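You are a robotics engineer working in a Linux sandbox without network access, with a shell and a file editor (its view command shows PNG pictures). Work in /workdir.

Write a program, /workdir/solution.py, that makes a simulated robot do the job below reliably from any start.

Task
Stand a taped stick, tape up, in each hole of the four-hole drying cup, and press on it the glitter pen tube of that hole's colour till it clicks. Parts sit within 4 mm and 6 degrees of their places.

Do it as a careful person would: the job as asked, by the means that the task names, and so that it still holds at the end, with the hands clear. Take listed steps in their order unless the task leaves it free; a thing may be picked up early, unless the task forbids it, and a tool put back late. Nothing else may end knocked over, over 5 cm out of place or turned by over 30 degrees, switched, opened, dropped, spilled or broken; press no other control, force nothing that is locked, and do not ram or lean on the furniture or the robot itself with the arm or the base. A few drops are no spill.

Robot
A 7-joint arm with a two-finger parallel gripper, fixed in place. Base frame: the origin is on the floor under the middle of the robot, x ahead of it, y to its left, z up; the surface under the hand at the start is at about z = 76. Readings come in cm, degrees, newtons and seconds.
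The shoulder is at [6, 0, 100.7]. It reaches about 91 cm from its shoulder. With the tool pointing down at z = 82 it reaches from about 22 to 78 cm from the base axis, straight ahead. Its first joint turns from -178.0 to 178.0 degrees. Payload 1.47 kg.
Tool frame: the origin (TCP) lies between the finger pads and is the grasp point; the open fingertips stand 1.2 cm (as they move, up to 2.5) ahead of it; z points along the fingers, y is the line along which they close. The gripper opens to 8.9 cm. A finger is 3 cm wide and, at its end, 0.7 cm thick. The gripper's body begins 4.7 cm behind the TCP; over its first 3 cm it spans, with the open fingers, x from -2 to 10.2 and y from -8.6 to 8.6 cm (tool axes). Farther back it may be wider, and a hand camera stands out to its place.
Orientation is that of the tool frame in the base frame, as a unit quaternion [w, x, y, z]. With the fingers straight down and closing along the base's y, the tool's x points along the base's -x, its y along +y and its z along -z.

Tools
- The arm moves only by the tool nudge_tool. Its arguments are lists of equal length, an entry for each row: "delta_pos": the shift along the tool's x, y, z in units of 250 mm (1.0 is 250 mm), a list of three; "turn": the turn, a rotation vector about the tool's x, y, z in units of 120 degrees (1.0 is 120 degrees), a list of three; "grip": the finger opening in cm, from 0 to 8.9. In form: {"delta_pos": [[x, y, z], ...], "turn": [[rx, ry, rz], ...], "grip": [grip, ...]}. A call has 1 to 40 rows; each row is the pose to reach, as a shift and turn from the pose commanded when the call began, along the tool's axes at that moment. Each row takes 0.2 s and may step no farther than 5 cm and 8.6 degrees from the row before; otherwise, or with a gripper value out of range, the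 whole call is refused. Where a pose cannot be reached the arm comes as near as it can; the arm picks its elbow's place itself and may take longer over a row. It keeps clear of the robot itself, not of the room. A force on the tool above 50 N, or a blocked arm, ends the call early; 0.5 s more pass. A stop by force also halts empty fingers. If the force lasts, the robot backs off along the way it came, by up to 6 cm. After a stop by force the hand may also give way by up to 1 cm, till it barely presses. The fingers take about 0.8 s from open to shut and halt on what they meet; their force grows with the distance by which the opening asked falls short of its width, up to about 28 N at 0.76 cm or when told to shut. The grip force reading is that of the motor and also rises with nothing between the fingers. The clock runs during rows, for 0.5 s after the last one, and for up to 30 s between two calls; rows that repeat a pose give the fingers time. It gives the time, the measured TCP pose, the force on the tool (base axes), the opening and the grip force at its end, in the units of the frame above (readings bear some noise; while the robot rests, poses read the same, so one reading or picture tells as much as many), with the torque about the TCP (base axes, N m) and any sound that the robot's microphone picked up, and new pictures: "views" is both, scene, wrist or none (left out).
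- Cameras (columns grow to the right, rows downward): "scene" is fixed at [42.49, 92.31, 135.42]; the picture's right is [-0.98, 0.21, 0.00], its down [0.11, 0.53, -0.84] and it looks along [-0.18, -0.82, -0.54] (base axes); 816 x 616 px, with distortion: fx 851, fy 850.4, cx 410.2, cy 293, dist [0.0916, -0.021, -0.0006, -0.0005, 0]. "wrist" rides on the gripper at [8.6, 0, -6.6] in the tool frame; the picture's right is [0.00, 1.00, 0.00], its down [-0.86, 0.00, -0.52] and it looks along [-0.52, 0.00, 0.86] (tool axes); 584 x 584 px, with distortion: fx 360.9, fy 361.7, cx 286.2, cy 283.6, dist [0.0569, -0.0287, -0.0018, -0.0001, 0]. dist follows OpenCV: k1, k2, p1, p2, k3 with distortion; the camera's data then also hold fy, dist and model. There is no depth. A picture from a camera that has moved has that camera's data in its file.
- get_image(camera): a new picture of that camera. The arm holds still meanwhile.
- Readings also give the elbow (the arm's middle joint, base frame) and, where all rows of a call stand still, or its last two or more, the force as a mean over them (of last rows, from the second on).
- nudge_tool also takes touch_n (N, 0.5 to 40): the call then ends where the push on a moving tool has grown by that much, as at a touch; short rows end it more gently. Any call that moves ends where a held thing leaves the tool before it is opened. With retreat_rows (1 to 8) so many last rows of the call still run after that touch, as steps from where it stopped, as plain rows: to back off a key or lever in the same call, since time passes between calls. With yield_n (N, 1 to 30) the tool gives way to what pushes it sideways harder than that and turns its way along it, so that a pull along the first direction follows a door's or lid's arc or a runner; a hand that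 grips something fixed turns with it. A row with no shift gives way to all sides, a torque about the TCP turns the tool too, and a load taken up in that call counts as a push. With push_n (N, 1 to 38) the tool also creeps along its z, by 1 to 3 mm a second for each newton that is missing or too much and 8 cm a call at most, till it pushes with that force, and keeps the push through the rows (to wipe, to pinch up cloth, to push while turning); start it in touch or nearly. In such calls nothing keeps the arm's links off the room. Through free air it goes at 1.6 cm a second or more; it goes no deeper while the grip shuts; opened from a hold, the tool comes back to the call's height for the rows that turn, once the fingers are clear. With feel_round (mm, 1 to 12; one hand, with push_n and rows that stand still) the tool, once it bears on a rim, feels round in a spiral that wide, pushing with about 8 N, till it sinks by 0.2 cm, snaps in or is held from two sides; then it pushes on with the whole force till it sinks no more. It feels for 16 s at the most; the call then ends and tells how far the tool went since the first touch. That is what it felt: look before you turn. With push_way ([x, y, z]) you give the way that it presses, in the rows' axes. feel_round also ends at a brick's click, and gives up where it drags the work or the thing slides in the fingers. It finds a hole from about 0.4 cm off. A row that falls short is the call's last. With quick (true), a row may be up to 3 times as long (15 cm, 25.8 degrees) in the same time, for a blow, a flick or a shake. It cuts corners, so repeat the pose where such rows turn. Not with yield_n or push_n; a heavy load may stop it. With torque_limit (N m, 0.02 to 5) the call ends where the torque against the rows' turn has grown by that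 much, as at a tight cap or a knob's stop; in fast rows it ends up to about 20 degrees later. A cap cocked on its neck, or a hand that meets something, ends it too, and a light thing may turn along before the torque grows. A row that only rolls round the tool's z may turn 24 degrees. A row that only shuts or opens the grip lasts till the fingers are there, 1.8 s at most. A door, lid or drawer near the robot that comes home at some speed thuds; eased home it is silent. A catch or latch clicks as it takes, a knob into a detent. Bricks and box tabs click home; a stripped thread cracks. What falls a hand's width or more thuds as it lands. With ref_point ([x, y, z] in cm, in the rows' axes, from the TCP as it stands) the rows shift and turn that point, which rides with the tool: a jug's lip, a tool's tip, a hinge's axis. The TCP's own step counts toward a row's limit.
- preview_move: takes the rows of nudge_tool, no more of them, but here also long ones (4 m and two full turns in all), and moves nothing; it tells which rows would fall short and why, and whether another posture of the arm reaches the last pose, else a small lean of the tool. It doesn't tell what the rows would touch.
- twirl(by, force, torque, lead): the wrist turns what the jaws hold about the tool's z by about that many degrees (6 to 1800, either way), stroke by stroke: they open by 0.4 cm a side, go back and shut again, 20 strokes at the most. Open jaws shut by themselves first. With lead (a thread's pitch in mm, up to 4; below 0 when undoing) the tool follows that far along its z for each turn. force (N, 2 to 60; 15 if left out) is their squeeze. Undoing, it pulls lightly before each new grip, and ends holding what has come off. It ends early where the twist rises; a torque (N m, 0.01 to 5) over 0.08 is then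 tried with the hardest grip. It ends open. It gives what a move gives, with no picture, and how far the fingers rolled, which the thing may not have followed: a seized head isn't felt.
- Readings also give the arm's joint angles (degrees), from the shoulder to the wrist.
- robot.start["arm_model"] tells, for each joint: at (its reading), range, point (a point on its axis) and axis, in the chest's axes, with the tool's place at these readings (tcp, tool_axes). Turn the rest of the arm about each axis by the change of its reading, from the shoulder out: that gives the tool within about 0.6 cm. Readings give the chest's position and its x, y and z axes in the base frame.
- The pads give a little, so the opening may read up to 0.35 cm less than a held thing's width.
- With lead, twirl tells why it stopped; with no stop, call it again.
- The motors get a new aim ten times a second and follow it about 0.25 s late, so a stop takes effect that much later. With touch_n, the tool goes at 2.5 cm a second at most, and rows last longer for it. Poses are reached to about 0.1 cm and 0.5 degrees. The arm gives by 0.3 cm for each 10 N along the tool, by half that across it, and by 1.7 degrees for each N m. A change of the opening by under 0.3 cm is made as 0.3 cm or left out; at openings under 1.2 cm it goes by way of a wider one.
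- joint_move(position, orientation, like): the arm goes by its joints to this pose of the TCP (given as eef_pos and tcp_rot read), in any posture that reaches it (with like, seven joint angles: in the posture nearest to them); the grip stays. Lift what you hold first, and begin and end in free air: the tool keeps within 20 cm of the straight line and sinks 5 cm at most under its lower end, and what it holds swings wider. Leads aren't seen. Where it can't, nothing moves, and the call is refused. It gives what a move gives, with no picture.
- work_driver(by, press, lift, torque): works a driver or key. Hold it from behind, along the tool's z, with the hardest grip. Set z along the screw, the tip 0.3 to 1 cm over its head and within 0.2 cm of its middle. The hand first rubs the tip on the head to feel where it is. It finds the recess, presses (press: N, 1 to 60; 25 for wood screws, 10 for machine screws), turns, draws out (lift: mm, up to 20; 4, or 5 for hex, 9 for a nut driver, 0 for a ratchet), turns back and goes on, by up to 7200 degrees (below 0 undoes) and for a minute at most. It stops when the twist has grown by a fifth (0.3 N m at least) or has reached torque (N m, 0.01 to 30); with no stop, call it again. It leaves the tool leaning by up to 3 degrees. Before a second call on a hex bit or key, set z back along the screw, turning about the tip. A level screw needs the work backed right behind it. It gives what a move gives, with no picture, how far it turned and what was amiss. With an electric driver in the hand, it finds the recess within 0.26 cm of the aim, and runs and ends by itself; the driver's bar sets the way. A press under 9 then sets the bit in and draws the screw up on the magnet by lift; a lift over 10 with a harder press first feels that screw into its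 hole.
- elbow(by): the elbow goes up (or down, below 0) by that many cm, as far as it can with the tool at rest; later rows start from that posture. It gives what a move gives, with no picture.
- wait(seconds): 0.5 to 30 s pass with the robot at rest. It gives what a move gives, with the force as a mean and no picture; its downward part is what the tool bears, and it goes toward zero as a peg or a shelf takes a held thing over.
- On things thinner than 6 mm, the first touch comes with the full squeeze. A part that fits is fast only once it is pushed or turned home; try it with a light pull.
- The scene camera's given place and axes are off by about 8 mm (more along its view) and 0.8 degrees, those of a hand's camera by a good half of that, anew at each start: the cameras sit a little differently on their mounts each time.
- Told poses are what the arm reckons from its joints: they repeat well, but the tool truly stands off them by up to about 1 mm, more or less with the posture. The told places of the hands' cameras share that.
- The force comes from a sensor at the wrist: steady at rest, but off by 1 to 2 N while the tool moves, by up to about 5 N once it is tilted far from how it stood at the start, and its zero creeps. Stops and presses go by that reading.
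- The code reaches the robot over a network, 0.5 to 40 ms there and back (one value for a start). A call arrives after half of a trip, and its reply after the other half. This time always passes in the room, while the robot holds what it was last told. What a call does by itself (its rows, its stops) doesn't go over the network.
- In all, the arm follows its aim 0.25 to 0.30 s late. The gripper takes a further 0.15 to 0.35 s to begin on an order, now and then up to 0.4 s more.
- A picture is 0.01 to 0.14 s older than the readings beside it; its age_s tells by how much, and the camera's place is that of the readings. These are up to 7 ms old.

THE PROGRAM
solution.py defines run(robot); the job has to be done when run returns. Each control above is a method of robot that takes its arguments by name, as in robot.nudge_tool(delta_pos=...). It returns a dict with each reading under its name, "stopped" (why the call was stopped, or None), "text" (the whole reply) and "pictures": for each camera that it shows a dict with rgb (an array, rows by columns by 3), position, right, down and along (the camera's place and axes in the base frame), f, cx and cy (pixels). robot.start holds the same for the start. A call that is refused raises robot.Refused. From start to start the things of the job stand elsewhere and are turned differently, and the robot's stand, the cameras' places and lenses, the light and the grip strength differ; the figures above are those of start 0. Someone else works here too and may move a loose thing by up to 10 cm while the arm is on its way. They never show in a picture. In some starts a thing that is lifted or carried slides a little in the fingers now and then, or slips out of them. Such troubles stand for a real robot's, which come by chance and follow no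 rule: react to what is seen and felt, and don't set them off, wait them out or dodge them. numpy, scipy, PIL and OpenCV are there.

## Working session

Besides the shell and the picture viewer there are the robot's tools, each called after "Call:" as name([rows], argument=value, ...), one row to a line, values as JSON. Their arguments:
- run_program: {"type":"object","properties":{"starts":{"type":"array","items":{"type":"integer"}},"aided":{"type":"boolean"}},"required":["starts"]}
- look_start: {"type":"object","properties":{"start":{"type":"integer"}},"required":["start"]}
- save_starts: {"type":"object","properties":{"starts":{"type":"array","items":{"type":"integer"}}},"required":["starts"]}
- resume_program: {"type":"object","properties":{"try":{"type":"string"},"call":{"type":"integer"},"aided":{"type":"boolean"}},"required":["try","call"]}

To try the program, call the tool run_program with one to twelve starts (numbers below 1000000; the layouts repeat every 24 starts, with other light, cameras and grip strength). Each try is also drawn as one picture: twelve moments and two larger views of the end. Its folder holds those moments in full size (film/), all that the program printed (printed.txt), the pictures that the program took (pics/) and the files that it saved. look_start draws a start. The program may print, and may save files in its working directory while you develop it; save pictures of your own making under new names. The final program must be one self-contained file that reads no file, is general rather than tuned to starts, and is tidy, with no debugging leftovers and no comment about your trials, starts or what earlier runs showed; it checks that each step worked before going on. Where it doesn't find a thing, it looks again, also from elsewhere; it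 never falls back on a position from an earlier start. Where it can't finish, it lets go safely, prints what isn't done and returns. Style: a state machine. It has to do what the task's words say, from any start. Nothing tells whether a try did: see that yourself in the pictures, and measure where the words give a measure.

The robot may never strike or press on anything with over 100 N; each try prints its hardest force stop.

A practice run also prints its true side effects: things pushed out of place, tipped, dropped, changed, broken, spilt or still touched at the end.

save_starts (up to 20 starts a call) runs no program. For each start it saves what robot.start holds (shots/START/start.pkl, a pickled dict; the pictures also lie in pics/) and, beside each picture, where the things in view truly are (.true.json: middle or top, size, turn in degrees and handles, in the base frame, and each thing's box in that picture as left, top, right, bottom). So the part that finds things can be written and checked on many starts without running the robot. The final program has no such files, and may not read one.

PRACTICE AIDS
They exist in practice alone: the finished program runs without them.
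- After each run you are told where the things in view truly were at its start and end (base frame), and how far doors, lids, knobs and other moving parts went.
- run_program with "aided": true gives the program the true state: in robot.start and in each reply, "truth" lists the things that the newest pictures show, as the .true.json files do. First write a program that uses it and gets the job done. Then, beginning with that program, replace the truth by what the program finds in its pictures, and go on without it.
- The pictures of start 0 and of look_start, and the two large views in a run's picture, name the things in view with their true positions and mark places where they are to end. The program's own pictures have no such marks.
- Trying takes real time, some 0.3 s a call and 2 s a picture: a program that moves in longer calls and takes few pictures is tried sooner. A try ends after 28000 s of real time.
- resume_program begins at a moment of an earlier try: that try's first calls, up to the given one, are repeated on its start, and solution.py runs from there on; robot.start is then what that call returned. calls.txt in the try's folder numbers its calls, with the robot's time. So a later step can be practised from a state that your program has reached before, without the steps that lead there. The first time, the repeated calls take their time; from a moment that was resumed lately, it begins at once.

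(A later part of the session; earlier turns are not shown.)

Call:
run_program(starts=[36,37,38,39,40,41,42,43,45,46,47,1], aided=true)

```text
start 36: the program ran to its end; ended at 254 s after 175 calls; force stops 0; side effects: none; picture: runs/008_start36/film.png
truly, at the start (base frame, cm): four-hole drying cup middle [44.2, 45.5, 81.6], turned 144.0 degrees; taped stick middle [19.7, 59.5, 84.8], turned -33.0 degrees; taped stick middle [23.3, 57.3, 84.8], turned -33.0 degrees; taped stick middle [26.8, 55.0, 84.8], turned -33.0 degrees; taped stick middle [30.3, 52.7, 84.8], turned -33.0 degrees; glitter pen tube middle [45.9, 27.1, 84.8], turned -41.0 degrees; glitter pen tube middle [39.6, 32.6, 84.8], turned -41.0 degrees; glitter pen tube middle [49.1, 24.3, 84.8], turned -41.0 degrees; glitter pen tube middle [42.8, 29.8, 84.8], turned -41.0 degrees; stick block middle [25.0, 56.1, 77.8], turned -33.0 degrees
truly, at the end (base frame, cm): four-hole drying cup middle [44.2, 45.5, 81.6], turned 144.0 degrees; taped stick middle [47.0, 45.9, 86.4], turned -62.0 degrees; taped stick middle [44.6, 42.6, 86.4], turned -56.0 degrees; taped stick middle [43.7, 48.3, 86.4], turned -51.0 degrees; taped stick middle [41.3, 45.0, 86.4], turned -46.0 degrees; glitter pen tube middle [44.6, 42.5, 98.7], turned -26.0 degrees; glitter pen tube middle [41.3, 45.0, 98.7], turned -32.0 degrees; glitter pen tube middle [43.7, 48.3, 98.7], turned -20.0 degrees; glitter pen tube middle [47.0, 45.9, 98.7], turned -31.0 degrees; stick block middle [25.0, 56.1, 77.8], turned -33.0 degrees; peg block middle [44.3, 28.5, 78.3], turned -42.0 degrees
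truly, parts that move: scale tare button slides from 0 (shut) to 2 (open) mm: -0 at the start, -0 to -0 on the way, -0 at the end

start 37: the program ran to its end; ended at 254 s after 177 calls; force stops 0; side effects: none; picture: runs/008_start37/film.png
truly, at the start (base frame, cm): four-hole drying cup middle [54.5, 40.3, 81.6], turned -113.0 degrees; taped stick middle [42.3, 60.4, 84.8], turned -58.0 degrees; taped stick middle [44.5, 56.8, 84.8], turned -58.0 degrees; taped stick middle [46.7, 53.3, 84.8], turned -58.0 degrees; taped stick middle [49.0, 49.7, 84.8], turned -58.0 degrees; glitter pen tube middle [66.9, 17.2, 84.8], turned -78.0 degrees; glitter pen tube middle [65.1, 25.4, 84.8], turned -78.0 degrees; glitter pen tube middle [67.8, 13.1, 84.8], turned -78.0 degrees; glitter pen tube middle [66.0, 21.3, 84.8], turned -78.0 degrees; peg block middle [66.4, 19.3, 78.3], turned -78.0 degrees
truly, at the end (base frame, cm): four-hole drying cup middle [54.5, 40.3, 81.6], turned -113.0 degrees; taped stick middle [57.2, 41.3, 86.4], turned -75.0 degrees; taped stick middle [51.8, 39.1, 86.4], turned -69.0 degrees; taped stick middle [53.4, 42.9, 86.4], turned -67.0 degrees; glitter pen tube middle [57.2, 41.3, 98.7], turned -55.0 degrees; glitter pen tube middle [55.5, 37.6, 98.7], turned -66.0 degrees; glitter pen tube middle [51.8, 39.1, 98.7], turned -49.0 degrees; glitter pen tube middle [53.4, 42.9, 98.7], turned -58.0 degrees; stick block middle [45.9, 54.7, 77.8], turned -58.0 degrees
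truly, parts that move: scale tare button slides from 0 (shut) to 2 (open) mm: -0 at the start, -0 to -0 on the way, -0 at the end

start 38: the program ran to its end; ended at 251 s after 162 calls; force stops 0; side effects: none; picture: runs/008_start38/film.png
truly, at the start (base frame, cm): four-hole drying cup middle [55.9, 31.5, 81.6], turned 50.0 degrees; taped stick middle [36.1, 45.8, 84.8], turned -33.0 degrees; taped stick middle [39.6, 43.5, 84.8], turned -33.0 degrees; taped stick middle [43.1, 41.2, 84.8], turned -33.0 degrees; taped stick middle [46.6, 38.9, 84.8], turned -33.0 degrees; glitter pen tube middle [73.8, 15.2, 84.8], turned -70.0 degrees; glitter pen tube middle [70.9, 23.1, 84.8], turned -70.0 degrees; glitter pen tube middle [75.2, 11.2, 84.8], turned -70.0 degrees; glitter pen tube middle [72.3, 19.1, 84.8], turned -70.0 degrees; stick block middle [41.3, 42.3, 77.8], turned -33.0 degrees
truly, at the end (base frame, cm): four-hole drying cup middle [55.9, 31.5, 81.6], turned 50.0 degrees; taped stick middle [58.8, 31.7, 86.4], turned -82.0 degrees; taped stick middle [56.1, 28.6, 86.4], turned -46.0 degrees; taped stick middle [55.6, 34.3, 86.4], turned -45.0 degrees; taped stick middle [53.0, 31.2, 86.4], turned -44.0 degrees; glitter pen tube middle [53.0, 31.2, 98.7], turned -49.0 degrees; glitter pen tube middle [73.4, 30.9, 77.0], turned 110.0 degrees; glitter pen tube middle [58.8, 31.7, 98.7], turned -41.0 degrees; glitter pen tube middle [56.2, 28.5, 98.7], turned -57.0 degrees; stick block middle [41.5, 42.2, 77.8], turned -34.0 degrees
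truly, parts that move: scale tare button slides from 0 (shut) to 2 (open) mm: -0 at the start, -0 to -0 on the way, -0 at the end

start 39: the program ran to its end; ended at 253 s after 177 calls; force stops 0; side effects: none; picture: runs/008_start39/film.png
truly, at the start (base frame, cm): four-hole drying cup middle [52.4, 34.8, 81.6], turned 55.0 degrees; taped stick middle [33.2, 52.9, 84.8], turned -46.0 degrees; taped stick middle [36.1, 49.8, 84.8], turned -46.0 degrees; taped stick middle [39.0, 46.8, 84.8], turned -46.0 degrees; taped stick middle [42.0, 43.8, 84.8], turned -46.0 degrees; glitter pen tube middle [64.7, 21.2, 84.8], turned -14.0 degrees; glitter pen tube middle [56.6, 23.3, 84.8], turned -14.0 degrees; glitter pen tube middle [68.8, 20.1, 84.8], turned -14.0 degrees; glitter pen tube middle [60.6, 22.2, 84.8], turned -14.0 degrees; peg block middle [62.7, 21.7, 78.3], turned -14.0 degrees; stick block middle [37.6, 48.3, 77.8], turned -46.0 degrees
truly, at the end (base frame, cm): four-hole drying cup middle [52.4, 34.8, 81.6], turned 55.0 degrees; taped stick middle [52.9, 31.8, 86.4], turned -73.0 degrees; taped stick middle [55.2, 35.2, 86.4], turned -71.0 degrees; taped stick middle [49.5, 34.2, 86.4], turned -64.0 degrees; taped stick middle [51.9, 37.6, 86.4], turned -68.0 degrees; glitter pen tube middle [49.5, 34.2, 98.7], turned 3.0 degrees; glitter pen tube middle [51.9, 37.6, 98.7], turned 2.0 degrees; glitter pen tube middle [55.2, 35.2, 98.7], turned 2.0 degrees; glitter pen tube middle [52.9, 31.8, 98.7], turned -2.0 degrees; stick block middle [37.5, 48.4, 77.8], turned -46.0 degrees
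truly, parts that move: scale tare button slides from 0 (shut) to 2 (open) mm: -0 at the start, -0 to -0 on the way, -0 at the end

start 40: the program ran to its end; ended at 244 s after 165 calls; force stops 0; side effects: none; picture: runs/008_start40/film.png
truly, at the start (base frame, cm): four-hole drying cup middle [55.9, 39.7, 81.6], turned -7.0 degrees; taped stick middle [32.7, 50.9, 84.8], turned -40.0 degrees; taped stick middle [35.9, 48.2, 84.8], turned -40.0 degrees; taped stick middle [39.1, 45.5, 84.8], turned -40.0 degrees; taped stick middle [42.3, 42.7, 84.8], turned -40.0 degrees; glitter pen tube middle [72.3, 24.3, 84.8], turned -26.0 degrees; glitter pen tube middle [64.7, 28.0, 84.8], turned -26.0 degrees; glitter pen tube middle [76.0, 22.4, 84.8], turned -26.0 degrees; glitter pen tube middle [68.5, 26.2, 84.8], turned -26.0 degrees; stick block middle [37.5, 46.8, 77.8], turned -40.0 degrees
truly, at the end (base frame, cm): four-hole drying cup middle [56.0, 39.7, 81.6], turned -7.0 degrees; taped stick middle [57.6, 37.4, 86.4], turned -67.0 degrees; taped stick middle [58.2, 41.4, 86.4], turned -61.0 degrees; taped stick middle [53.6, 37.9, 86.4], turned -61.0 degrees; taped stick middle [54.1, 42.0, 86.4], turned -39.0 degrees; glitter pen tube middle [54.1, 42.0, 98.7], turned 10.0 degrees; glitter pen tube middle [58.2, 41.4, 98.7], turned -13.0 degrees; glitter pen tube middle [72.5, 21.3, 84.8], turned -18.0 degrees; glitter pen tube middle [53.6, 37.9, 98.7], turned 4.0 degrees; stick block middle [37.5, 46.8, 77.8], turned -40.0 degrees
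truly, parts that move: scale tare button slides from 0 (shut) to 2 (open) mm: -0 at the start, -0 to -0 on the way, -0 at the end

start 41: the program crashed; ended at 10 s after 10 calls; force stops 0; side effects: none; picture: runs/008_start41/film.png
truly, at the start (base frame, cm): four-hole drying cup middle [51.3, 35.1, 81.6], turned 94.0 degrees; taped stick middle [30.0, 46.6, 84.8], turned -40.0 degrees; taped stick middle [33.2, 44.0, 84.8], turned -40.0 degrees; taped stick middle [36.4, 41.3, 84.8], turned -40.0 degrees; taped stick middle [39.7, 38.6, 84.8], turned -40.0 degrees; glitter pen tube middle [69.7, 16.3, 84.8], turned -51.0 degrees; glitter pen tube middle [64.4, 22.8, 84.8], turned -51.0 degrees; glitter pen tube middle [72.3, 13.0, 84.8], turned -51.0 degrees; glitter pen tube middle [67.0, 19.5, 84.8], turned -51.0 degrees
truly, at the end (base frame, cm): four-hole drying cup middle [51.3, 35.1, 81.6], turned 94.0 degrees; taped stick middle [30.0, 46.6, 84.8], turned -40.0 degrees; taped stick middle [33.2, 44.0, 84.8], turned -40.0 degrees; taped stick middle [36.4, 41.3, 84.8], turned -40.0 degrees; taped stick middle [39.7, 38.6, 84.8], turned -40.0 degrees; glitter pen tube middle [69.7, 16.3, 84.8], turned -51.0 degrees; glitter pen tube middle [64.4, 22.8, 84.8], turned -51.0 degrees; glitter pen tube middle [72.3, 13.0, 84.8], turned -51.0 degrees; glitter pen tube middle [67.0, 19.5, 84.8], turned -51.0 degrees
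Traceback (most recent call last):
  File "solution.py", line 85, in run
    sb=np.array(things(r,'stick block')[0]['centre']);pb=np.array(things(r,'peg block')[0]['centre'])
                ~~~~~~~~~~~~~~~~~~~~~~~^^^
IndexError: list index out of range

start 42: the program ran to its end; ended at 261 s after 177 calls; force stops 0; side effects: none; picture: runs/008_start42/film.png
truly, at the start (base frame, cm): four-hole drying cup middle [48.2, 47.8, 81.6], turned -84.0 degrees; taped stick middle [25.6, 58.0, 84.8], turned -42.0 degrees; taped stick middle [28.7, 55.2, 84.8], turned -42.0 degrees; taped stick middle [31.9, 52.4, 84.8], turned -42.0 degrees; taped stick middle [35.0, 49.6, 84.8], turned -42.0 degrees; glitter pen tube middle [64.5, 27.8, 84.8], turned -36.0 degrees; glitter pen tube middle [57.7, 32.7, 84.8], turned -36.0 degrees; glitter pen tube middle [67.9, 25.3, 84.8], turned -36.0 degrees; glitter pen tube middle [61.1, 30.3, 84.8], turned -36.0 degrees; stick block middle [30.3, 53.8, 77.8], turned -42.0 degrees
truly, at the end (base frame, cm): four-hole drying cup middle [48.2, 47.8, 81.6], turned -84.0 degrees; taped stick middle [50.4, 45.9, 86.4], turned -68.0 degrees; taped stick middle [49.9, 50.0, 86.4], turned -62.0 degrees; taped stick middle [46.4, 45.5, 86.4], turned -59.0 degrees; taped stick middle [45.9, 49.6, 86.4], turned -52.0 degrees; glitter pen tube middle [49.9, 50.0, 98.7], turned -14.0 degrees; glitter pen tube middle [50.4, 46.0, 98.7], turned -23.0 degrees; glitter pen tube middle [46.4, 45.5, 98.7], turned -11.0 degrees; glitter pen tube middle [45.9, 49.6, 98.7], turned -16.0 degrees; stick block middle [30.3, 53.8, 77.8], turned -42.0 degrees
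truly, parts that move: scale tare button slides from 0 (shut) to 2 (open) mm: -0 at the start, -0 to -0 on the way, -0 at the end

start 43: the program ran to its end; ended at 255 s after 173 calls; force stops 0; side effects: none; picture: runs/008_start43/film.png
truly, at the start (base frame, cm): four-hole drying cup middle [44.8, 43.3, 81.6], turned 166.0 degrees; taped stick middle [32.1, 64.5, 84.8], turned -60.0 degrees; taped stick middle [34.2, 60.9, 84.8], turned -60.0 degrees; taped stick middle [36.3, 57.2, 84.8], turned -60.0 degrees; taped stick middle [38.4, 53.6, 84.8], turned -60.0 degrees; glitter pen tube middle [61.2, 27.1, 84.8], turned -37.0 degrees; glitter pen tube middle [54.4, 32.1, 84.8], turned -37.0 degrees; glitter pen tube middle [64.5, 24.6, 84.8], turned -37.0 degrees; glitter pen tube middle [57.8, 29.6, 84.8], turned -37.0 degrees; peg block middle [59.5, 28.4, 78.3], turned -37.0 degrees; stick block middle [35.2, 59.1, 77.8], turned -60.0 degrees; wooden coaster middle [59.4, 53.0, 76.4], turned -50.0 degrees; tile coaster middle [67.9, 44.5, 76.4], turned -41.0 degrees
truly, at the end (base frame, cm): four-hole drying cup middle [44.8, 43.3, 81.6], turned 166.0 degrees; taped stick middle [47.3, 44.8, 86.4], turned -92.0 degrees; taped stick middle [42.3, 41.8, 86.4], turned -74.0 degrees; taped stick middle [43.3, 45.7, 86.4], turned -69.0 degrees; glitter pen tube middle [46.3, 40.8, 98.7], turned -17.0 degrees; glitter pen tube middle [42.3, 41.8, 98.7], turned -22.0 degrees; glitter pen tube middle [43.3, 45.7, 98.7], turned -11.0 degrees; glitter pen tube middle [47.3, 44.8, 98.7], turned -20.0 degrees; stick block middle [35.3, 59.0, 77.8], turned -60.0 degrees
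truly, parts that move: scale tare button slides from 0 (shut) to 2 (open) mm: -0 at the start, -0 to -0 on the way, -0 at the end; bottle tip cap turns from 0 (shut) to 100 (open) degrees: 72 at the start, 72 to 72 on the way, 72 at the end

start 45: the program ran to its end; ended at 256 s after 177 calls; force stops 0; side effects: none; picture: runs/008_start45/film.png
truly, at the start (base frame, cm): four-hole drying cup middle [45.3, 48.9, 81.6], turned 113.0 degrees; taped stick middle [32.1, 68.0, 84.8], turned -69.0 degrees; taped stick middle [33.6, 64.1, 84.8], turned -69.0 degrees; taped stick middle [35.1, 60.2, 84.8], turned -69.0 degrees; taped stick middle [36.6, 56.3, 84.8], turned -69.0 degrees; glitter pen tube middle [55.3, 30.6, 84.8], turned -34.0 degrees; glitter pen tube middle [48.3, 35.3, 84.8], turned -34.0 degrees; glitter pen tube middle [58.8, 28.2, 84.8], turned -34.0 degrees; glitter pen tube middle [51.8, 33.0, 84.8], turned -34.0 degrees; stick block middle [34.4, 62.1, 77.8], turned -69.0 degrees
truly, at the end (base frame, cm): four-hole drying cup middle [45.3, 48.9, 81.6], turned 113.0 degrees; taped stick middle [48.0, 47.8, 86.4], turned -90.0 degrees; taped stick middle [44.3, 46.2, 86.4], turned -87.0 degrees; taped stick middle [46.4, 51.6, 86.4], turned -85.0 degrees; taped stick middle [42.6, 49.9, 86.4], turned -75.0 degrees; glitter pen tube middle [44.3, 46.2, 98.7], turned -19.0 degrees; glitter pen tube middle [42.6, 49.9, 98.7], turned -19.0 degrees; glitter pen tube middle [46.4, 51.6, 98.7], turned -14.0 degrees; glitter pen tube middle [48.0, 47.8, 98.7], turned -22.0 degrees; stick block middle [34.3, 62.2, 77.8], turned -69.0 degrees
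truly, parts that move: scale tare button slides from 0 (shut) to 2 (open) mm: -0 at the start, -0 to -0 on the way, -0 at the end

start 46: the program ran to its end; ended at 265 s after 177 calls; force stops 0; side effects: none; picture: runs/008_start46/film.png
truly, at the start (base frame, cm): four-hole drying cup middle [60.4, 40.5, 81.6], turned -116.0 degrees; taped stick middle [43.9, 56.1, 84.8], turned -27.0 degrees; taped stick middle [47.7, 54.2, 84.8], turned -27.0 degrees; taped stick middle [51.4, 52.3, 84.8], turned -27.0 degrees; taped stick middle [55.1, 50.4, 84.8], turned -27.0 degrees; glitter pen tube middle [70.4, 20.8, 84.8], turned -21.0 degrees; glitter pen tube middle [62.6, 23.9, 84.8], turned -21.0 degrees; glitter pen tube middle [74.3, 19.3, 84.8], turned -21.0 degrees; glitter pen tube middle [66.5, 22.4, 84.8], turned -21.0 degrees
truly, at the end (base frame, cm): four-hole drying cup middle [60.4, 40.5, 81.6], turned -116.0 degrees; taped stick middle [61.3, 37.8, 86.4], turned -45.0 degrees; taped stick middle [63.2, 41.5, 86.4], turned -44.0 degrees; taped stick middle [57.6, 39.5, 86.4], turned -38.0 degrees; taped stick middle [59.5, 43.2, 86.4], turned -33.0 degrees; glitter pen tube middle [63.2, 41.5, 98.7], turned -2.0 degrees; glitter pen tube middle [61.3, 37.8, 98.7], turned -7.0 degrees; glitter pen tube middle [57.6, 39.5, 98.7], turned 1.0 degrees; glitter pen tube middle [59.5, 43.2, 98.7], turned -1.0 degrees; stick block middle [49.6, 53.2, 77.8], turned -27.0 degrees
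truly, parts that move: scale tare button slides from 0 (shut) to 2 (open) mm: -0 at the start, -0 to -0 on the way, -0 at the end

start 47: the program ran to its end; ended at 257 s after 176 calls; force stops 0; side effects: none; picture: runs/008_start47/film.png
truly, at the start (base frame, cm): four-hole drying cup middle [50.8, 43.9, 81.6], turned -24.0 degrees; taped stick middle [35.5, 61.4, 84.8], turned -16.0 degrees; taped stick middle [39.5, 60.3, 84.8], turned -16.0 degrees; taped stick middle [43.5, 59.1, 84.8], turned -16.0 degrees; taped stick middle [47.6, 57.9, 84.8], turned -16.0 degrees; glitter pen tube middle [63.0, 29.3, 84.8], turned -27.0 degrees; glitter pen tube middle [55.5, 33.1, 84.8], turned -27.0 degrees; glitter pen tube middle [66.7, 27.4, 84.8], turned -27.0 degrees; glitter pen tube middle [59.3, 31.2, 84.8], turned -27.0 degrees; stick block middle [41.5, 59.7, 77.8], turned -16.0 degrees
truly, at the end (base frame, cm): four-hole drying cup middle [50.8, 43.9, 81.6], turned -24.0 degrees; taped stick middle [51.8, 41.1, 86.4], turned -38.0 degrees; taped stick middle [53.4, 44.9, 86.4], turned -36.0 degrees; taped stick middle [48.0, 42.7, 86.4], turned -26.0 degrees; taped stick middle [49.7, 46.5, 86.4], turned -27.0 degrees; glitter pen tube middle [49.7, 46.5, 98.7], turned -26.0 degrees; glitter pen tube middle [53.4, 44.9, 98.7], turned -20.0 degrees; glitter pen tube middle [51.8, 41.1, 98.7], turned -9.0 degrees; glitter pen tube middle [48.0, 42.7, 98.7], turned -34.0 degrees; stick block middle [41.5, 59.7, 77.8], turned -16.0 degrees

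start 1: the program ran to its end; ended at 249 s after 173 calls; force stops 0; side effects: none; picture: runs/008_start1/film.png
truly, at the start (base frame, cm): four-hole drying cup middle [45.3, 29.7, 81.6], turned -100.0 degrees; taped stick middle [28.4, 46.9, 84.8], turned -56.0 degrees; taped stick middle [30.8, 43.4, 84.8], turned -56.0 degrees; taped stick middle [33.1, 39.9, 84.8], turned -56.0 degrees; taped stick middle [35.5, 36.5, 84.8], turned -56.0 degrees; glitter pen tube middle [64.4, 14.2, 84.8], turned -21.0 degrees; glitter pen tube middle [56.5, 17.3, 84.8], turned -21.0 degrees; glitter pen tube middle [68.3, 12.7, 84.8], turned -21.0 degrees; glitter pen tube middle [60.5, 15.7, 84.8], turned -21.0 degrees; peg block middle [62.4, 15.0, 78.3], turned -21.0 degrees
truly, at the end (base frame, cm): four-hole drying cup middle [45.3, 29.7, 81.6], turned -100.0 degrees; taped stick middle [46.9, 27.3, 86.4], turned -87.0 degrees; taped stick middle [47.7, 31.3, 86.4], turned -79.0 degrees; taped stick middle [43.0, 28.0, 86.4], turned -79.0 degrees; taped stick middle [43.7, 32.0, 86.4], turned -66.0 degrees; glitter pen tube middle [47.7, 31.3, 98.7], turned 2.0 degrees; glitter pen tube middle [46.9, 27.3, 98.7], turned -6.0 degrees; glitter pen tube middle [43.0, 28.0, 98.7], turned 3.0 degrees; glitter pen tube middle [43.7, 32.0, 98.7], turned 4.0 degrees; stick block middle [31.8, 41.7, 77.8], turned -56.0 degrees
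truly, parts that move: scale tare button slides from 0 (shut) to 2 (open) mm: -0 at the start, -0 to -0 on the way, -0 at the end
```

```bash
cd /workdir; python3 dev/ev.py $(ls -d runs/* | tail -12) | grep -v clicks
```

```text
== runs/008_start1 174 grip 26.7
== runs/008_start36 176 grip 28.5
== runs/008_start37 178 grip 28.6
== runs/008_start38 163 grip 28.6
   90 carry heard: thud, thud stopped in row 4: the held thing left the tool; the commanded pose is now the measured one [62.75, 25.56, 110.0]
   91 wait stopped in row 1: the held thing left the tool; the commanded pose is now the measured one [62.76, 25.57, 110.01]
   LOST [([73.4, 30.9, 77.0], 86, 110.0)]
== runs/008_start39 178 grip 21.6
== runs/008_start40 166 grip 21.7
   158 lift2 heard: thud None [72.64, 21.31, 109.83]
   159 carry stopped in row 1: the held thing left the tool; the commanded pose is now the measured one [72.66, 21.3, 109.93]
   LOST []
== runs/008_start41 11 grip 0.1
== runs/008_start42 178 grip 28.8
== runs/008_start43 174 grip 28.5
== runs/008_start45 178 grip 23.8
== runs/008_start46 178 grip 28.5
== runs/008_start47 177 grip 28.5
```

```bash
cd /workdir; ls; ls dev runs; cat dev/lib1.py; cat dev/e3c.py
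```

```text
dev
pics
runs
shots
solution.py
start0
tmp
dev:
e1.py
e2.py
e3.py
e3b.py
e3c.py
e3q.py
ev.py
kin.py
lib0.py
lib1.py
logs.py
mont.py
summ.py
t1.py

runs:
003_start18
004_start0
005_start0
006_start20
006_start4
007_start24
007_start25
007_start26
007_start27
007_start28
007_start29
007_start30
007_start31
007_start32
007_start33
007_start34
007_start35
008_start1
008_start36
008_start37
008_start38
008_start39
008_start40
008_start41
008_start42
008_start43
008_start45
008_start46
008_start47
import numpy as np, cv2, pickle, time
from scipy.spatial.transform import Rotation as Rot
UP=np.array([0,0,1.])
def frame(az,tilt):
    a,t=np.radians([az,tilt]);o=np.array([np.cos(a),np.sin(a),0])
    z=np.sin(t)*o-np.cos(t)*UP;x=np.cos(t)*o+np.sin(t)*UP
    return np.column_stack([x,np.cross(z,x),z])
def azim(p): return np.degrees(np.arctan2(p[1],p[0]-6))
def outw(az): return np.array([np.cos(np.radians(az)),np.sin(np.radians(az)),0])
class Arm:
    def __init__(s,robot):
        s.r=robot;s.last=robot.start;s.grip=robot.start['width'];s.log=[('start',robot.start)];s.n=0
        s.cp,s.cR=s.p,s.R
    @property
    def p(s): return np.array(s.last['eef_pos'],float)
    @property
    def R(s):
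        q=s.last['tcp_rot'];return Rot.from_quat([q[1],q[2],q[3],q[0]]).as_matrix()
    def note(s,tag,r):
        s.n+=1
        if 'eef_pos' in r: s.last=r
        e=np.degrees(Rot.from_matrix(s.R@s.cR.T).as_rotvec())
        extra=[l for l in r['text'].split('\n') if l.split(':')[0] not in ('clock','eef_pos','tcp_rot','contact_force','wrist_torque','width','grasp_force','joint angles','elbow','chest position','chest axes','mean force') and not l.startswith('joints allow')]
        print(s.n,tag,'t',r.get('clock'),r.get('eef_pos'),'e',(s.p-s.cp).round(2),e.round(1),'F',r.get('contact_force'),'w',r.get('width'),r.get('grasp_force'),extra or '')
        s.log.append((tag,r))
        return r
    def move(s,p=None,R=None,grip=None,step=4.,views='none',hold=0,tag='',**kw):
        p0,R0=s.cp,s.cR
        p=p0 if p is None else np.array(p,float);R=R0 if R is None else R
        if grip is not None: s.grip=grip
        d=R0.T@(p-p0);w=np.degrees(Rot.from_matrix(R0.T@R).as_rotvec())
        n=int(max(1,np.ceil(np.linalg.norm(d)/step),np.ceil(np.linalg.norm(w)/7)))
        f=np.r_[np.arange(1,n+1)/n,np.ones(hold)]
        r=s.r.nudge_tool(delta_pos=(f[:,None]*d/25).tolist(),turn=(f[:,None]*w/120).tolist(),grip=[float(min(8.9,s.grip))]*len(f),views=views,**kw)
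        s.cp,s.cR=p,R
        s.note(tag,r)
        if r['stopped']:
            u=p-p0;t=np.clip((s.p-p0)@u/max(u@u,1e-9),0,1)
            s.cp=p0+t*u;s.cR=R0@Rot.from_rotvec(np.radians(w)*t).as_matrix()
        if np.linalg.norm(r['contact_force'])<4:
            if np.linalg.norm(s.p-s.cp)>.3: s.cp=s.p
            if Rot.from_matrix(s.R@s.cR.T).magnitude()>.02: s.cR=s.R
        return r
    def save(s):
        for t,r in s.log:
            for c in r.get('pictures',{}).values():
                if isinstance(c['rgb'],np.ndarray): c['rgb']=cv2.imencode('.png',c['rgb'])[1].tobytes()
        pickle.dump(s.log,open('log.pkl','wb'))
def things(r,name): return [t for t in r['truth'] if t['name']==name]
_out=open('out.txt','w')
import builtins
def print(*a): builtins.print(*a,file=_out,flush=True)
T=25
def near(r,name,p):
    L=things(r,name)
    return min(L,key=lambda t:np.linalg.norm(np.array(t['centre'])-p)) if L else None
def rel(a,r,name,half):
    t=near(r,name,a.p-UP*(half-1.2));az=np.degrees(np.arctan2(a.R[1,2],a.R[0,2]))
    d=np.array(t['centre'])-a.p
    print('        in hand: out %.2f side %.2f top %.2f'%(d@outw(az),d@outw(az+90),d[2]+half),'tilt',t.get('tilt'),t.get('foot_top_z'))
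    return d
def holes_of(r):
    c=things(r,'four-hole drying cup')[0];cup=np.array(c['centre']);cup[2]=87.2
    return cup,[cup+2.85*outw(c['yaw']+45+90*k) for k in range(4)]
def inward(p,rmax):
    p=np.array(p,float);r=np.hypot(p[0]-6,p[1])
    return p-outw(azim(p))*max(0,r-rmax)
def lost(a,name):
    a.move(a.cp,hold=8,tag='wait')
    r=a.move(inward([*a.cp[:2],114],60),grip=6,tag='lost',views='both')
    print('LOST',[(t['centre'],t.get('tilt'),t.get('yaw')) for t in things(r,name) if t.get('tilt',90)>10])
def run(robot):
    a=Arm(robot)
    try:
        cup,holes=holes_of(robot.start)
        az=azim(cup)
        a.move([*a.p[:2],116],grip=6,tag='rise')
        r=a.move(inward(cup-10*outw(az)+UP*30,58),frame(az,T),views='both',tag='survey')
        for da in (-18,18):
            r=a.move(np.array([6,0,117])+52*outw(az+da),frame(az+da,T),views='wrist',tag='survey')
        cup,holes=holes_of(r)
        for da,back,z,t in ((55,4,104,25),(0,8,104,35),(-55,4,104,25),(0,0,110,18)):
            r=a.move(inward([*(cup-back*outw(az+da))[:2],z],66),frame(az+da,t),views='wrist',tag='calib')
        r=a.move(inward([*(cup-10*outw(az))[:2],112],60),frame(az,T),views='both',tag='mid')
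        sb=np.array(things(r,'stick block')[0]['centre']);pb=np.array(things(r,'peg block')[0]['centre'])
        st=[np.array(t['centre']) for t in things(r,'taped stick')]
        tu=[np.array(t['centre']) for t in things(r,'glitter pen tube')]
        tu.sort(key=lambda p:-azim(p))
        tubeof={0:0,2:1,1:2,3:3}
        for name,half,dia in (('taped stick',8.25,.7),('glitter pen tube',7,1.2)):
            stick=half>8
            order=sorted(range(4),key=lambda k:-np.linalg.norm(holes[k]-(sb if stick else pb)))
            for i,k in enumerate(order):
                s=(st[i] if stick else tu[tubeof[k]])+UP*half;az=azim(s)
                zt=111.5 if stick else 110
                a.move(inward([*(s-7*outw(az))[:2],zt],66),frame(az,T),grip=dia+1.7,tag='to')
                r=a.move(s-7*outw(az)+UP*9,frame(az,T),views='wrist',tag='look')
                s=np.array(near(r,name,s-UP*half)['centre'])+UP*half;az=azim(s)
                r=a.move(s-1*outw(az)+UP*5,frame(az,T),views='wrist',tag='close')
                s=np.array(near(r,name,s-UP*half)['centre'])+UP*half
                a.move(s+UP*4,tag='over')
                a.move(s-UP*1.2,step=1.5,tag='at')
                a.move(grip=0,tag='shut')
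                r=a.move(a.cp+UP*4.5,step=1,tag='lift');rel(a,r,name,half)
                if r['width']<dia-.3: lost(a,name);continue
                r=a.move(inward([*a.cp[:2],zt],70),step=2,tag='lift2')
                cup,holes=holes_of(a.log[[j for j,(t,x) in enumerate(a.log) if things(x,'four-hole drying cup')][-1]][1]);h=holes[k];az=azim(h)
                way=(sb if stick else pb)-cup;way[2]=0;way/=np.linalg.norm(way)
                r=a.move(inward([*(cup+9*way)[:2],zt],68),frame(az,T),step=2.5,tag='carry',views='wrist');rel(a,r,name,half)
                if r['width']<dia-.3: lost(a,name);continue
                r=a.move(inward([*(cup+5*way-7*outw(az))[:2],zt],68),frame(az,T),step=2.5,tag='carry2',views='wrist');d=rel(a,r,name,half)
                if r['width']<dia-.3: lost(a,name);continue
                cup,holes=holes_of(r);h=holes[k]
                if not stick:
                    h2=np.array(near(r,'taped stick',h)['centre'])+UP*8.25
                    if np.linalg.norm((h2-h)[:2])>1: return
                    h=h2
                g=h-d+UP*half
                a.move([*(g+4*way)[:2],zt],step=2.5,tag='side')
                a.move([*g[:2],zt],step=2.5,tag='above')
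                r=a.move(g+UP*1.2,step=2.5,tag='hover',views='wrist');d=rel(a,r,name,half)
                if r['width']<dia-.3: lost(a,name);continue
                g=h-d+UP*half
                a.move(a.cp+(g+UP*.6-a.p),tag='fix')
                if stick:
                    r=a.move(a.cp-UP*10.2,step=.5,touch_n=8,tag='down')
                else:
                    r=a.move(a.cp-UP*4.2,step=.5,touch_n=5,tag='down')
                    for j in range(6):
                        r=a.move(a.cp-UP*.4,hold=2,tag='press')
                        if 'heard' in r['text']: break
                    a.move(a.cp+UP*.4*(j+1),tag='ease')
                a.move(grip=dia+1.2,tag='open')
                r=a.move(a.cp+UP*5,step=2,tag='up',views='wrist' if i%2 else 'none')
                print('        placed',near(r,name,h+UP*(0 if stick else 4)),'hole',holes[k].round(2))
                a.move(inward([*a.cp[:2],zt],68),tag='up2')
        az=azim(cup)
        a.move(inward([*(cup-10*outw(az))[:2],113],60),frame(az,T),tag='back')
        for da in (-14,14):
            r=a.move(np.array([6,0,115])+(np.hypot(cup[0]-6,cup[1])-12)*outw(az+da),frame(az+da,T),views='wrist',tag='check')
    finally:
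        try: a.move(a.cp,views='both',tag='end')
        finally: a.save()
```

```bash
cd /workdir; cat dev/logs.py dev/lib0.py dev/kin.py dev/ev.py dev/mont.py; cat shots/0/pics/*wrist.true.json | head -c 3000
```

```text
import pickle,cv2,numpy as np
def load(d):
    L=pickle.load(open(d+'/log.pkl','rb'))
    for t,r in L:
        for c in r.get('pictures',{}).values():
            if isinstance(c['rgb'],bytes): c['rgb']=cv2.imdecode(np.frombuffer(c['rgb'],np.uint8),1)
    return L
def sheet(ims,cols,path):
    h,w=ims[0].shape[:2];rows=(len(ims)+cols-1)//cols
    W=np.zeros((rows*h,cols*w,3),np.uint8)
    for k,i in enumerate(ims): W[(k//cols)*h:(k//cols+1)*h,(k%cols)*w:(k%cols+1)*w]=i
    cv2.imwrite(path,W[...,::-1])
import numpy as np, cv2, pickle, time
from scipy.spatial.transform import Rotation as Rot
UP=np.array([0,0,1.])
def frame(az,tilt):
    a,t=np.radians([az,tilt]);o=np.array([np.cos(a),np.sin(a),0])
    z=np.sin(t)*o-np.cos(t)*UP;x=np.cos(t)*o+np.sin(t)*UP
    return np.column_stack([x,np.cross(z,x),z])
def azim(p): return np.degrees(np.arctan2(p[1],p[0]-6))
def outw(az): return np.array([np.cos(np.radians(az)),np.sin(np.radians(az)),0])
class Arm:
    def __init__(s,robot):
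        s.r=robot;s.last=robot.start;s.grip=robot.start['width'];s.log=[];s.n=0
    @property
    def p(s): return np.array(s.last['eef_pos'],float)
    @property
    def R(s):
        q=s.last['tcp_rot'];return Rot.from_quat([q[1],q[2],q[3],q[0]]).as_matrix()
    def note(s,tag,r):
        s.n+=1
        if 'eef_pos' in r: s.last=r
        print(s.n,tag,'t',r.get('clock'),r.get('eef_pos'),r.get('tcp_rot'),'F',r.get('contact_force'),'w',r.get('width'),r.get('grasp_force'),'J',r.get('joint angles'),r.get('stopped'))
        s.log.append((tag,r))
        return r
    def move(s,p=None,R=None,grip=None,step=4.,views='none',hold=0,tag='',**kw):
        p0,R0=s.p,s.R
        p=p0 if p is None else np.array(p,float);R=R0 if R is None else R
        if grip is not None: s.grip=grip
        d=R0.T@(p-p0);w=np.degrees(Rot.from_matrix(R0.T@R).as_rotvec())
        n=int(max(1,np.ceil(np.linalg.norm(d)/step),np.ceil(np.linalg.norm(w)/7)))
        f=np.r_[np.arange(1,n+1)/n,np.ones(hold)]
        r=s.r.nudge_tool(delta_pos=(f[:,None]*d/25).tolist(),turn=(f[:,None]*w/120).tolist(),grip=[float(min(8.9,s.grip))]*len(f),views=views,**kw)
        return s.note(tag,r)
    def save(s):
        pickle.dump(s.log,open('log.pkl','wb'))
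def things(r,name): return [t for t in (r['truth']['things'] if isinstance(r['truth'],dict) else r['truth']) if t['name']==name]
def ray(c,u,v):
    K=np.array([[c['f'],0,c['cx']],[0,c['fy'],c['cy']],[0,0,1]])
    x,y=cv2.undistortPoints(np.array([[[u,v]]],float),K,np.array(c['dist'])).ravel()
    return x*c['right']+y*c['down']+c['along']
import numpy as np,pickle
from scipy.spatial.transform import Rotation as Rot
from scipy.optimize import least_squares
d=pickle.load(open('/workdir/shots/0/start.pkl','rb'))
M=d['arm_model']
def fk(q):
    R=np.eye(3);t=np.zeros(3)
    for a,p,x,qq in zip(M['at'],M['point'],M['axis'],q):
        x=np.array(x)/np.linalg.norm(x);p=np.array(p)
        Ri=Rot.from_rotvec(x*np.radians(qq-a)).as_matrix()
        t=t+R@(p-Ri@p);R=R@Ri
    return R@np.array(M['tcp'])+t+[0,0,100.7],R@np.array(M['tool_axes']).T
def frame(az,tilt):
    a,t=np.radians([az,tilt]);o=np.array([np.cos(a),np.sin(a),0]);u=np.array([0,0,1.])
    z=np.sin(t)*o-np.cos(t)*u;x=-np.cos(t)*o-np.sin(t)*u
    return np.column_stack([x,np.cross(z,x),z])
lo,hi=np.array(M['range']).T
def ik(p,R,q0):
    def f(q):
        pp,RR=fk(q)
        return np.r_[pp-p,np.degrees(Rot.from_matrix(RR@R.T).as_rotvec()),0.003*(q-q0)]
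    r=least_squares(f,np.clip(q0,lo+9,hi-9),bounds=(lo+8,hi-8))
    return r.x,np.abs(r.fun[:6]).max()
if __name__=='__main__':
  for tilt in (0,25,32,40):
    for r,z in ((46,92),(73,92),(73,108),(71,112),(71,122)):
        s=''
        for da in (-60,-40,-20,0,20,40):
            p=np.array([6+r*np.cos(.8),r*np.sin(.8),z])
            q,e=ik(p,frame(46+da,tilt),np.array([60,10,-20,80,-10,70,-150.]))
            s+=' | %4.1f J3 %4.0f J7 %4.0f'%(e,q[2],q[6])
        print(tilt,r,z,s)
import sys,pickle,re,numpy as np,glob
for d in sys.argv[1:]:
    L=pickle.load(open(d+'/log.pkl','rb'));print('==',d,len(L),'grip',max(r['grasp_force'] for t,r in L))
    prev={};held=None;cl=[]
    for i,(tag,r) in enumerate(L):
        for t in r['truth']:
            if t['name'] in('taped stick','glitter pen tube','medicine cup','crumpled paper scrap') : continue
            c=np.array(t['centre']);n=t['name']
            if n in prev and np.linalg.norm(c-prev[n])>.35: print('  ',i,tag,'MOVED',n,prev[n],c,t.get('yaw'),'tcp',r['eef_pos'])
            prev[n]=c
        if 'heard' in r['text']:
            h=re.search('heard.*',r['text']).group()
            if 'snap' in h: cl.append((L[i-1][1]['contact_force'][2],r['contact_force'][2]))
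            else: print('  ',i,tag,h,r['stopped'],r['eef_pos'])
        elif r['stopped'] and tag!='down': print('  ',i,tag,r['stopped'],r['eef_pos'])
        if tag in('shut','lift','lift2','carry','carry2','side','above','hover','fix') and r['width']>.4:
            name,half=('taped stick',8.25) if r['width']<1 else ('glitter pen tube',7)
            p=np.array(r['eef_pos']);T=[t for t in r['truth'] if t['name']==name]
            if not T: continue
            t=min(T,key=lambda t:np.linalg.norm(np.array(t['centre'])-p+[0,0,half-1.2]))
            q=r['tcp_rot'];w,x,y,z=q;zx,zy=2*(x*z+w*y),2*(y*z-w*x);o=np.array([zx,zy,0]);o/=np.linalg.norm(o)
            dd=np.array(t['centre'])-p;v=np.array([dd@o,dd@[-o[1],o[0],0],dd[2]+half])
            if tag!='shut' and held is not None and np.abs(v-held).max()>.22: print('  ',i,tag,'SLID',name,held.round(2),v.round(2),'tilt',t.get('tilt'),r['grasp_force'])
            held=v
    print('   clicks',cl)
    for l in open(d+'/out.txt'):
        if l.startswith('LOST') or 'Error' in l: print('  ',l.strip())
import sys
from PIL import Image,ImageDraw
out,cols,size=sys.argv[1],int(sys.argv[2]),int(sys.argv[3]);fs=sys.argv[4:]
ims=[Image.open(f).convert('RGB') for f in fs]
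h=max(int(size*i.height/i.width) for i in ims)
W=Image.new('RGB',(cols*size,h*((len(ims)+cols-1)//cols)))
for k,(f,i) in enumerate(zip(fs,ims)):
    i=i.resize((size,int(size*i.height/i.width)),Image.LANCZOS);ImageDraw.Draw(i).text((3,3),f[-32:],fill=(255,0,255))
    W.paste(i,((k%cols)*size,(k//cols)*h))
W.save(out)
{"time_s": 0.0, "things": [{"name": "four-hole drying cup", "centre": [39.2, 40.5, 81.6], "size": [9.5, 9.3, 11.2], "yaw": -112.0, "tilt": 0, "foot_top_z": [76.0, 87.2], "box": [406, 166, 541, 284]}, {"name": "taped stick", "centre": [17.6, 50.7, 84.8], "size": [0.7, 0.7, 16.5], "yaw": -46.0, "tilt": 0, "foot_top_z": [76.6, 93.1]}, {"name": "taped stick", "centre": [20.5, 47.7, 84.8], "size": [0.7, 0.7, 16.5], "yaw": -46.0, "tilt": 0, "foot_top_z": [76.6, 93.1]}, {"name": "taped stick", "centre": [23.4, 44.7, 84.8], "size": [0.7, 0.7, 16.5], "yaw": -46.0, "tilt": 0, "foot_top_z": [76.6, 93.1], "box": [543, 28, 590, 42]}, {"name": "taped stick", "centre": [26.4, 41.7, 84.8], "size": [0.7, 0.7, 16.5], "yaw": -46.0, "tilt": 0, "foot_top_z": [76.6, 93.1], "box": [498, 70, 590, 90]}, {"name": "glitter pen tube", "centre": [50.6, 23.3, 84.8], "size": [1.2, 1.2, 14.0], "yaw": -33.0, "tilt": 0, "foot_top_z": [77.8, 91.8], "box": [291, 287, 304, 369]}, {"name": "glitter pen tube", "centre": [43.6, 27.9, 84.8], "size": [1.2, 1.2, 14.0], "yaw": -33.0, "tilt": 0, "foot_top_z": [77.8, 91.8], "box": [329, 237, 358, 311]}, {"name": "glitter pen tube", "centre": [54.2, 21.0, 84.8], "size": [1.2, 1.2, 14.0], "yaw": -33.0, "tilt": 0, "foot_top_z": [77.8, 91.8], "box": [270, 308, 283, 394]}, {"name": "glitter pen tube", "centre": [47.1, 25.6, 84.8], "size": [1.2, 1.2, 14.0], "yaw": -33.0, "tilt": 0, "foot_top_z": [77.8, 91.8], "box": [309, 263, 330, 341]}, {"name": "peg block",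 "centre": [48.9, 24.4, 78.3], "size": [17.0, 7.0, 4.6], "yaw": -33.0, "tilt": 0, "foot_top_z": [76.0, 80.6], "box": [249, 207, 367, 333]}, {"name": "stick block", "centre": [22.0, 46.2, 77.8], "size": [17.0, 7.0, 3.6], "yaw": -46.0, "tilt": 0, "foot_top_z": [76.0, 79.6], "box": [447, -22, 590, 124]}]}
```

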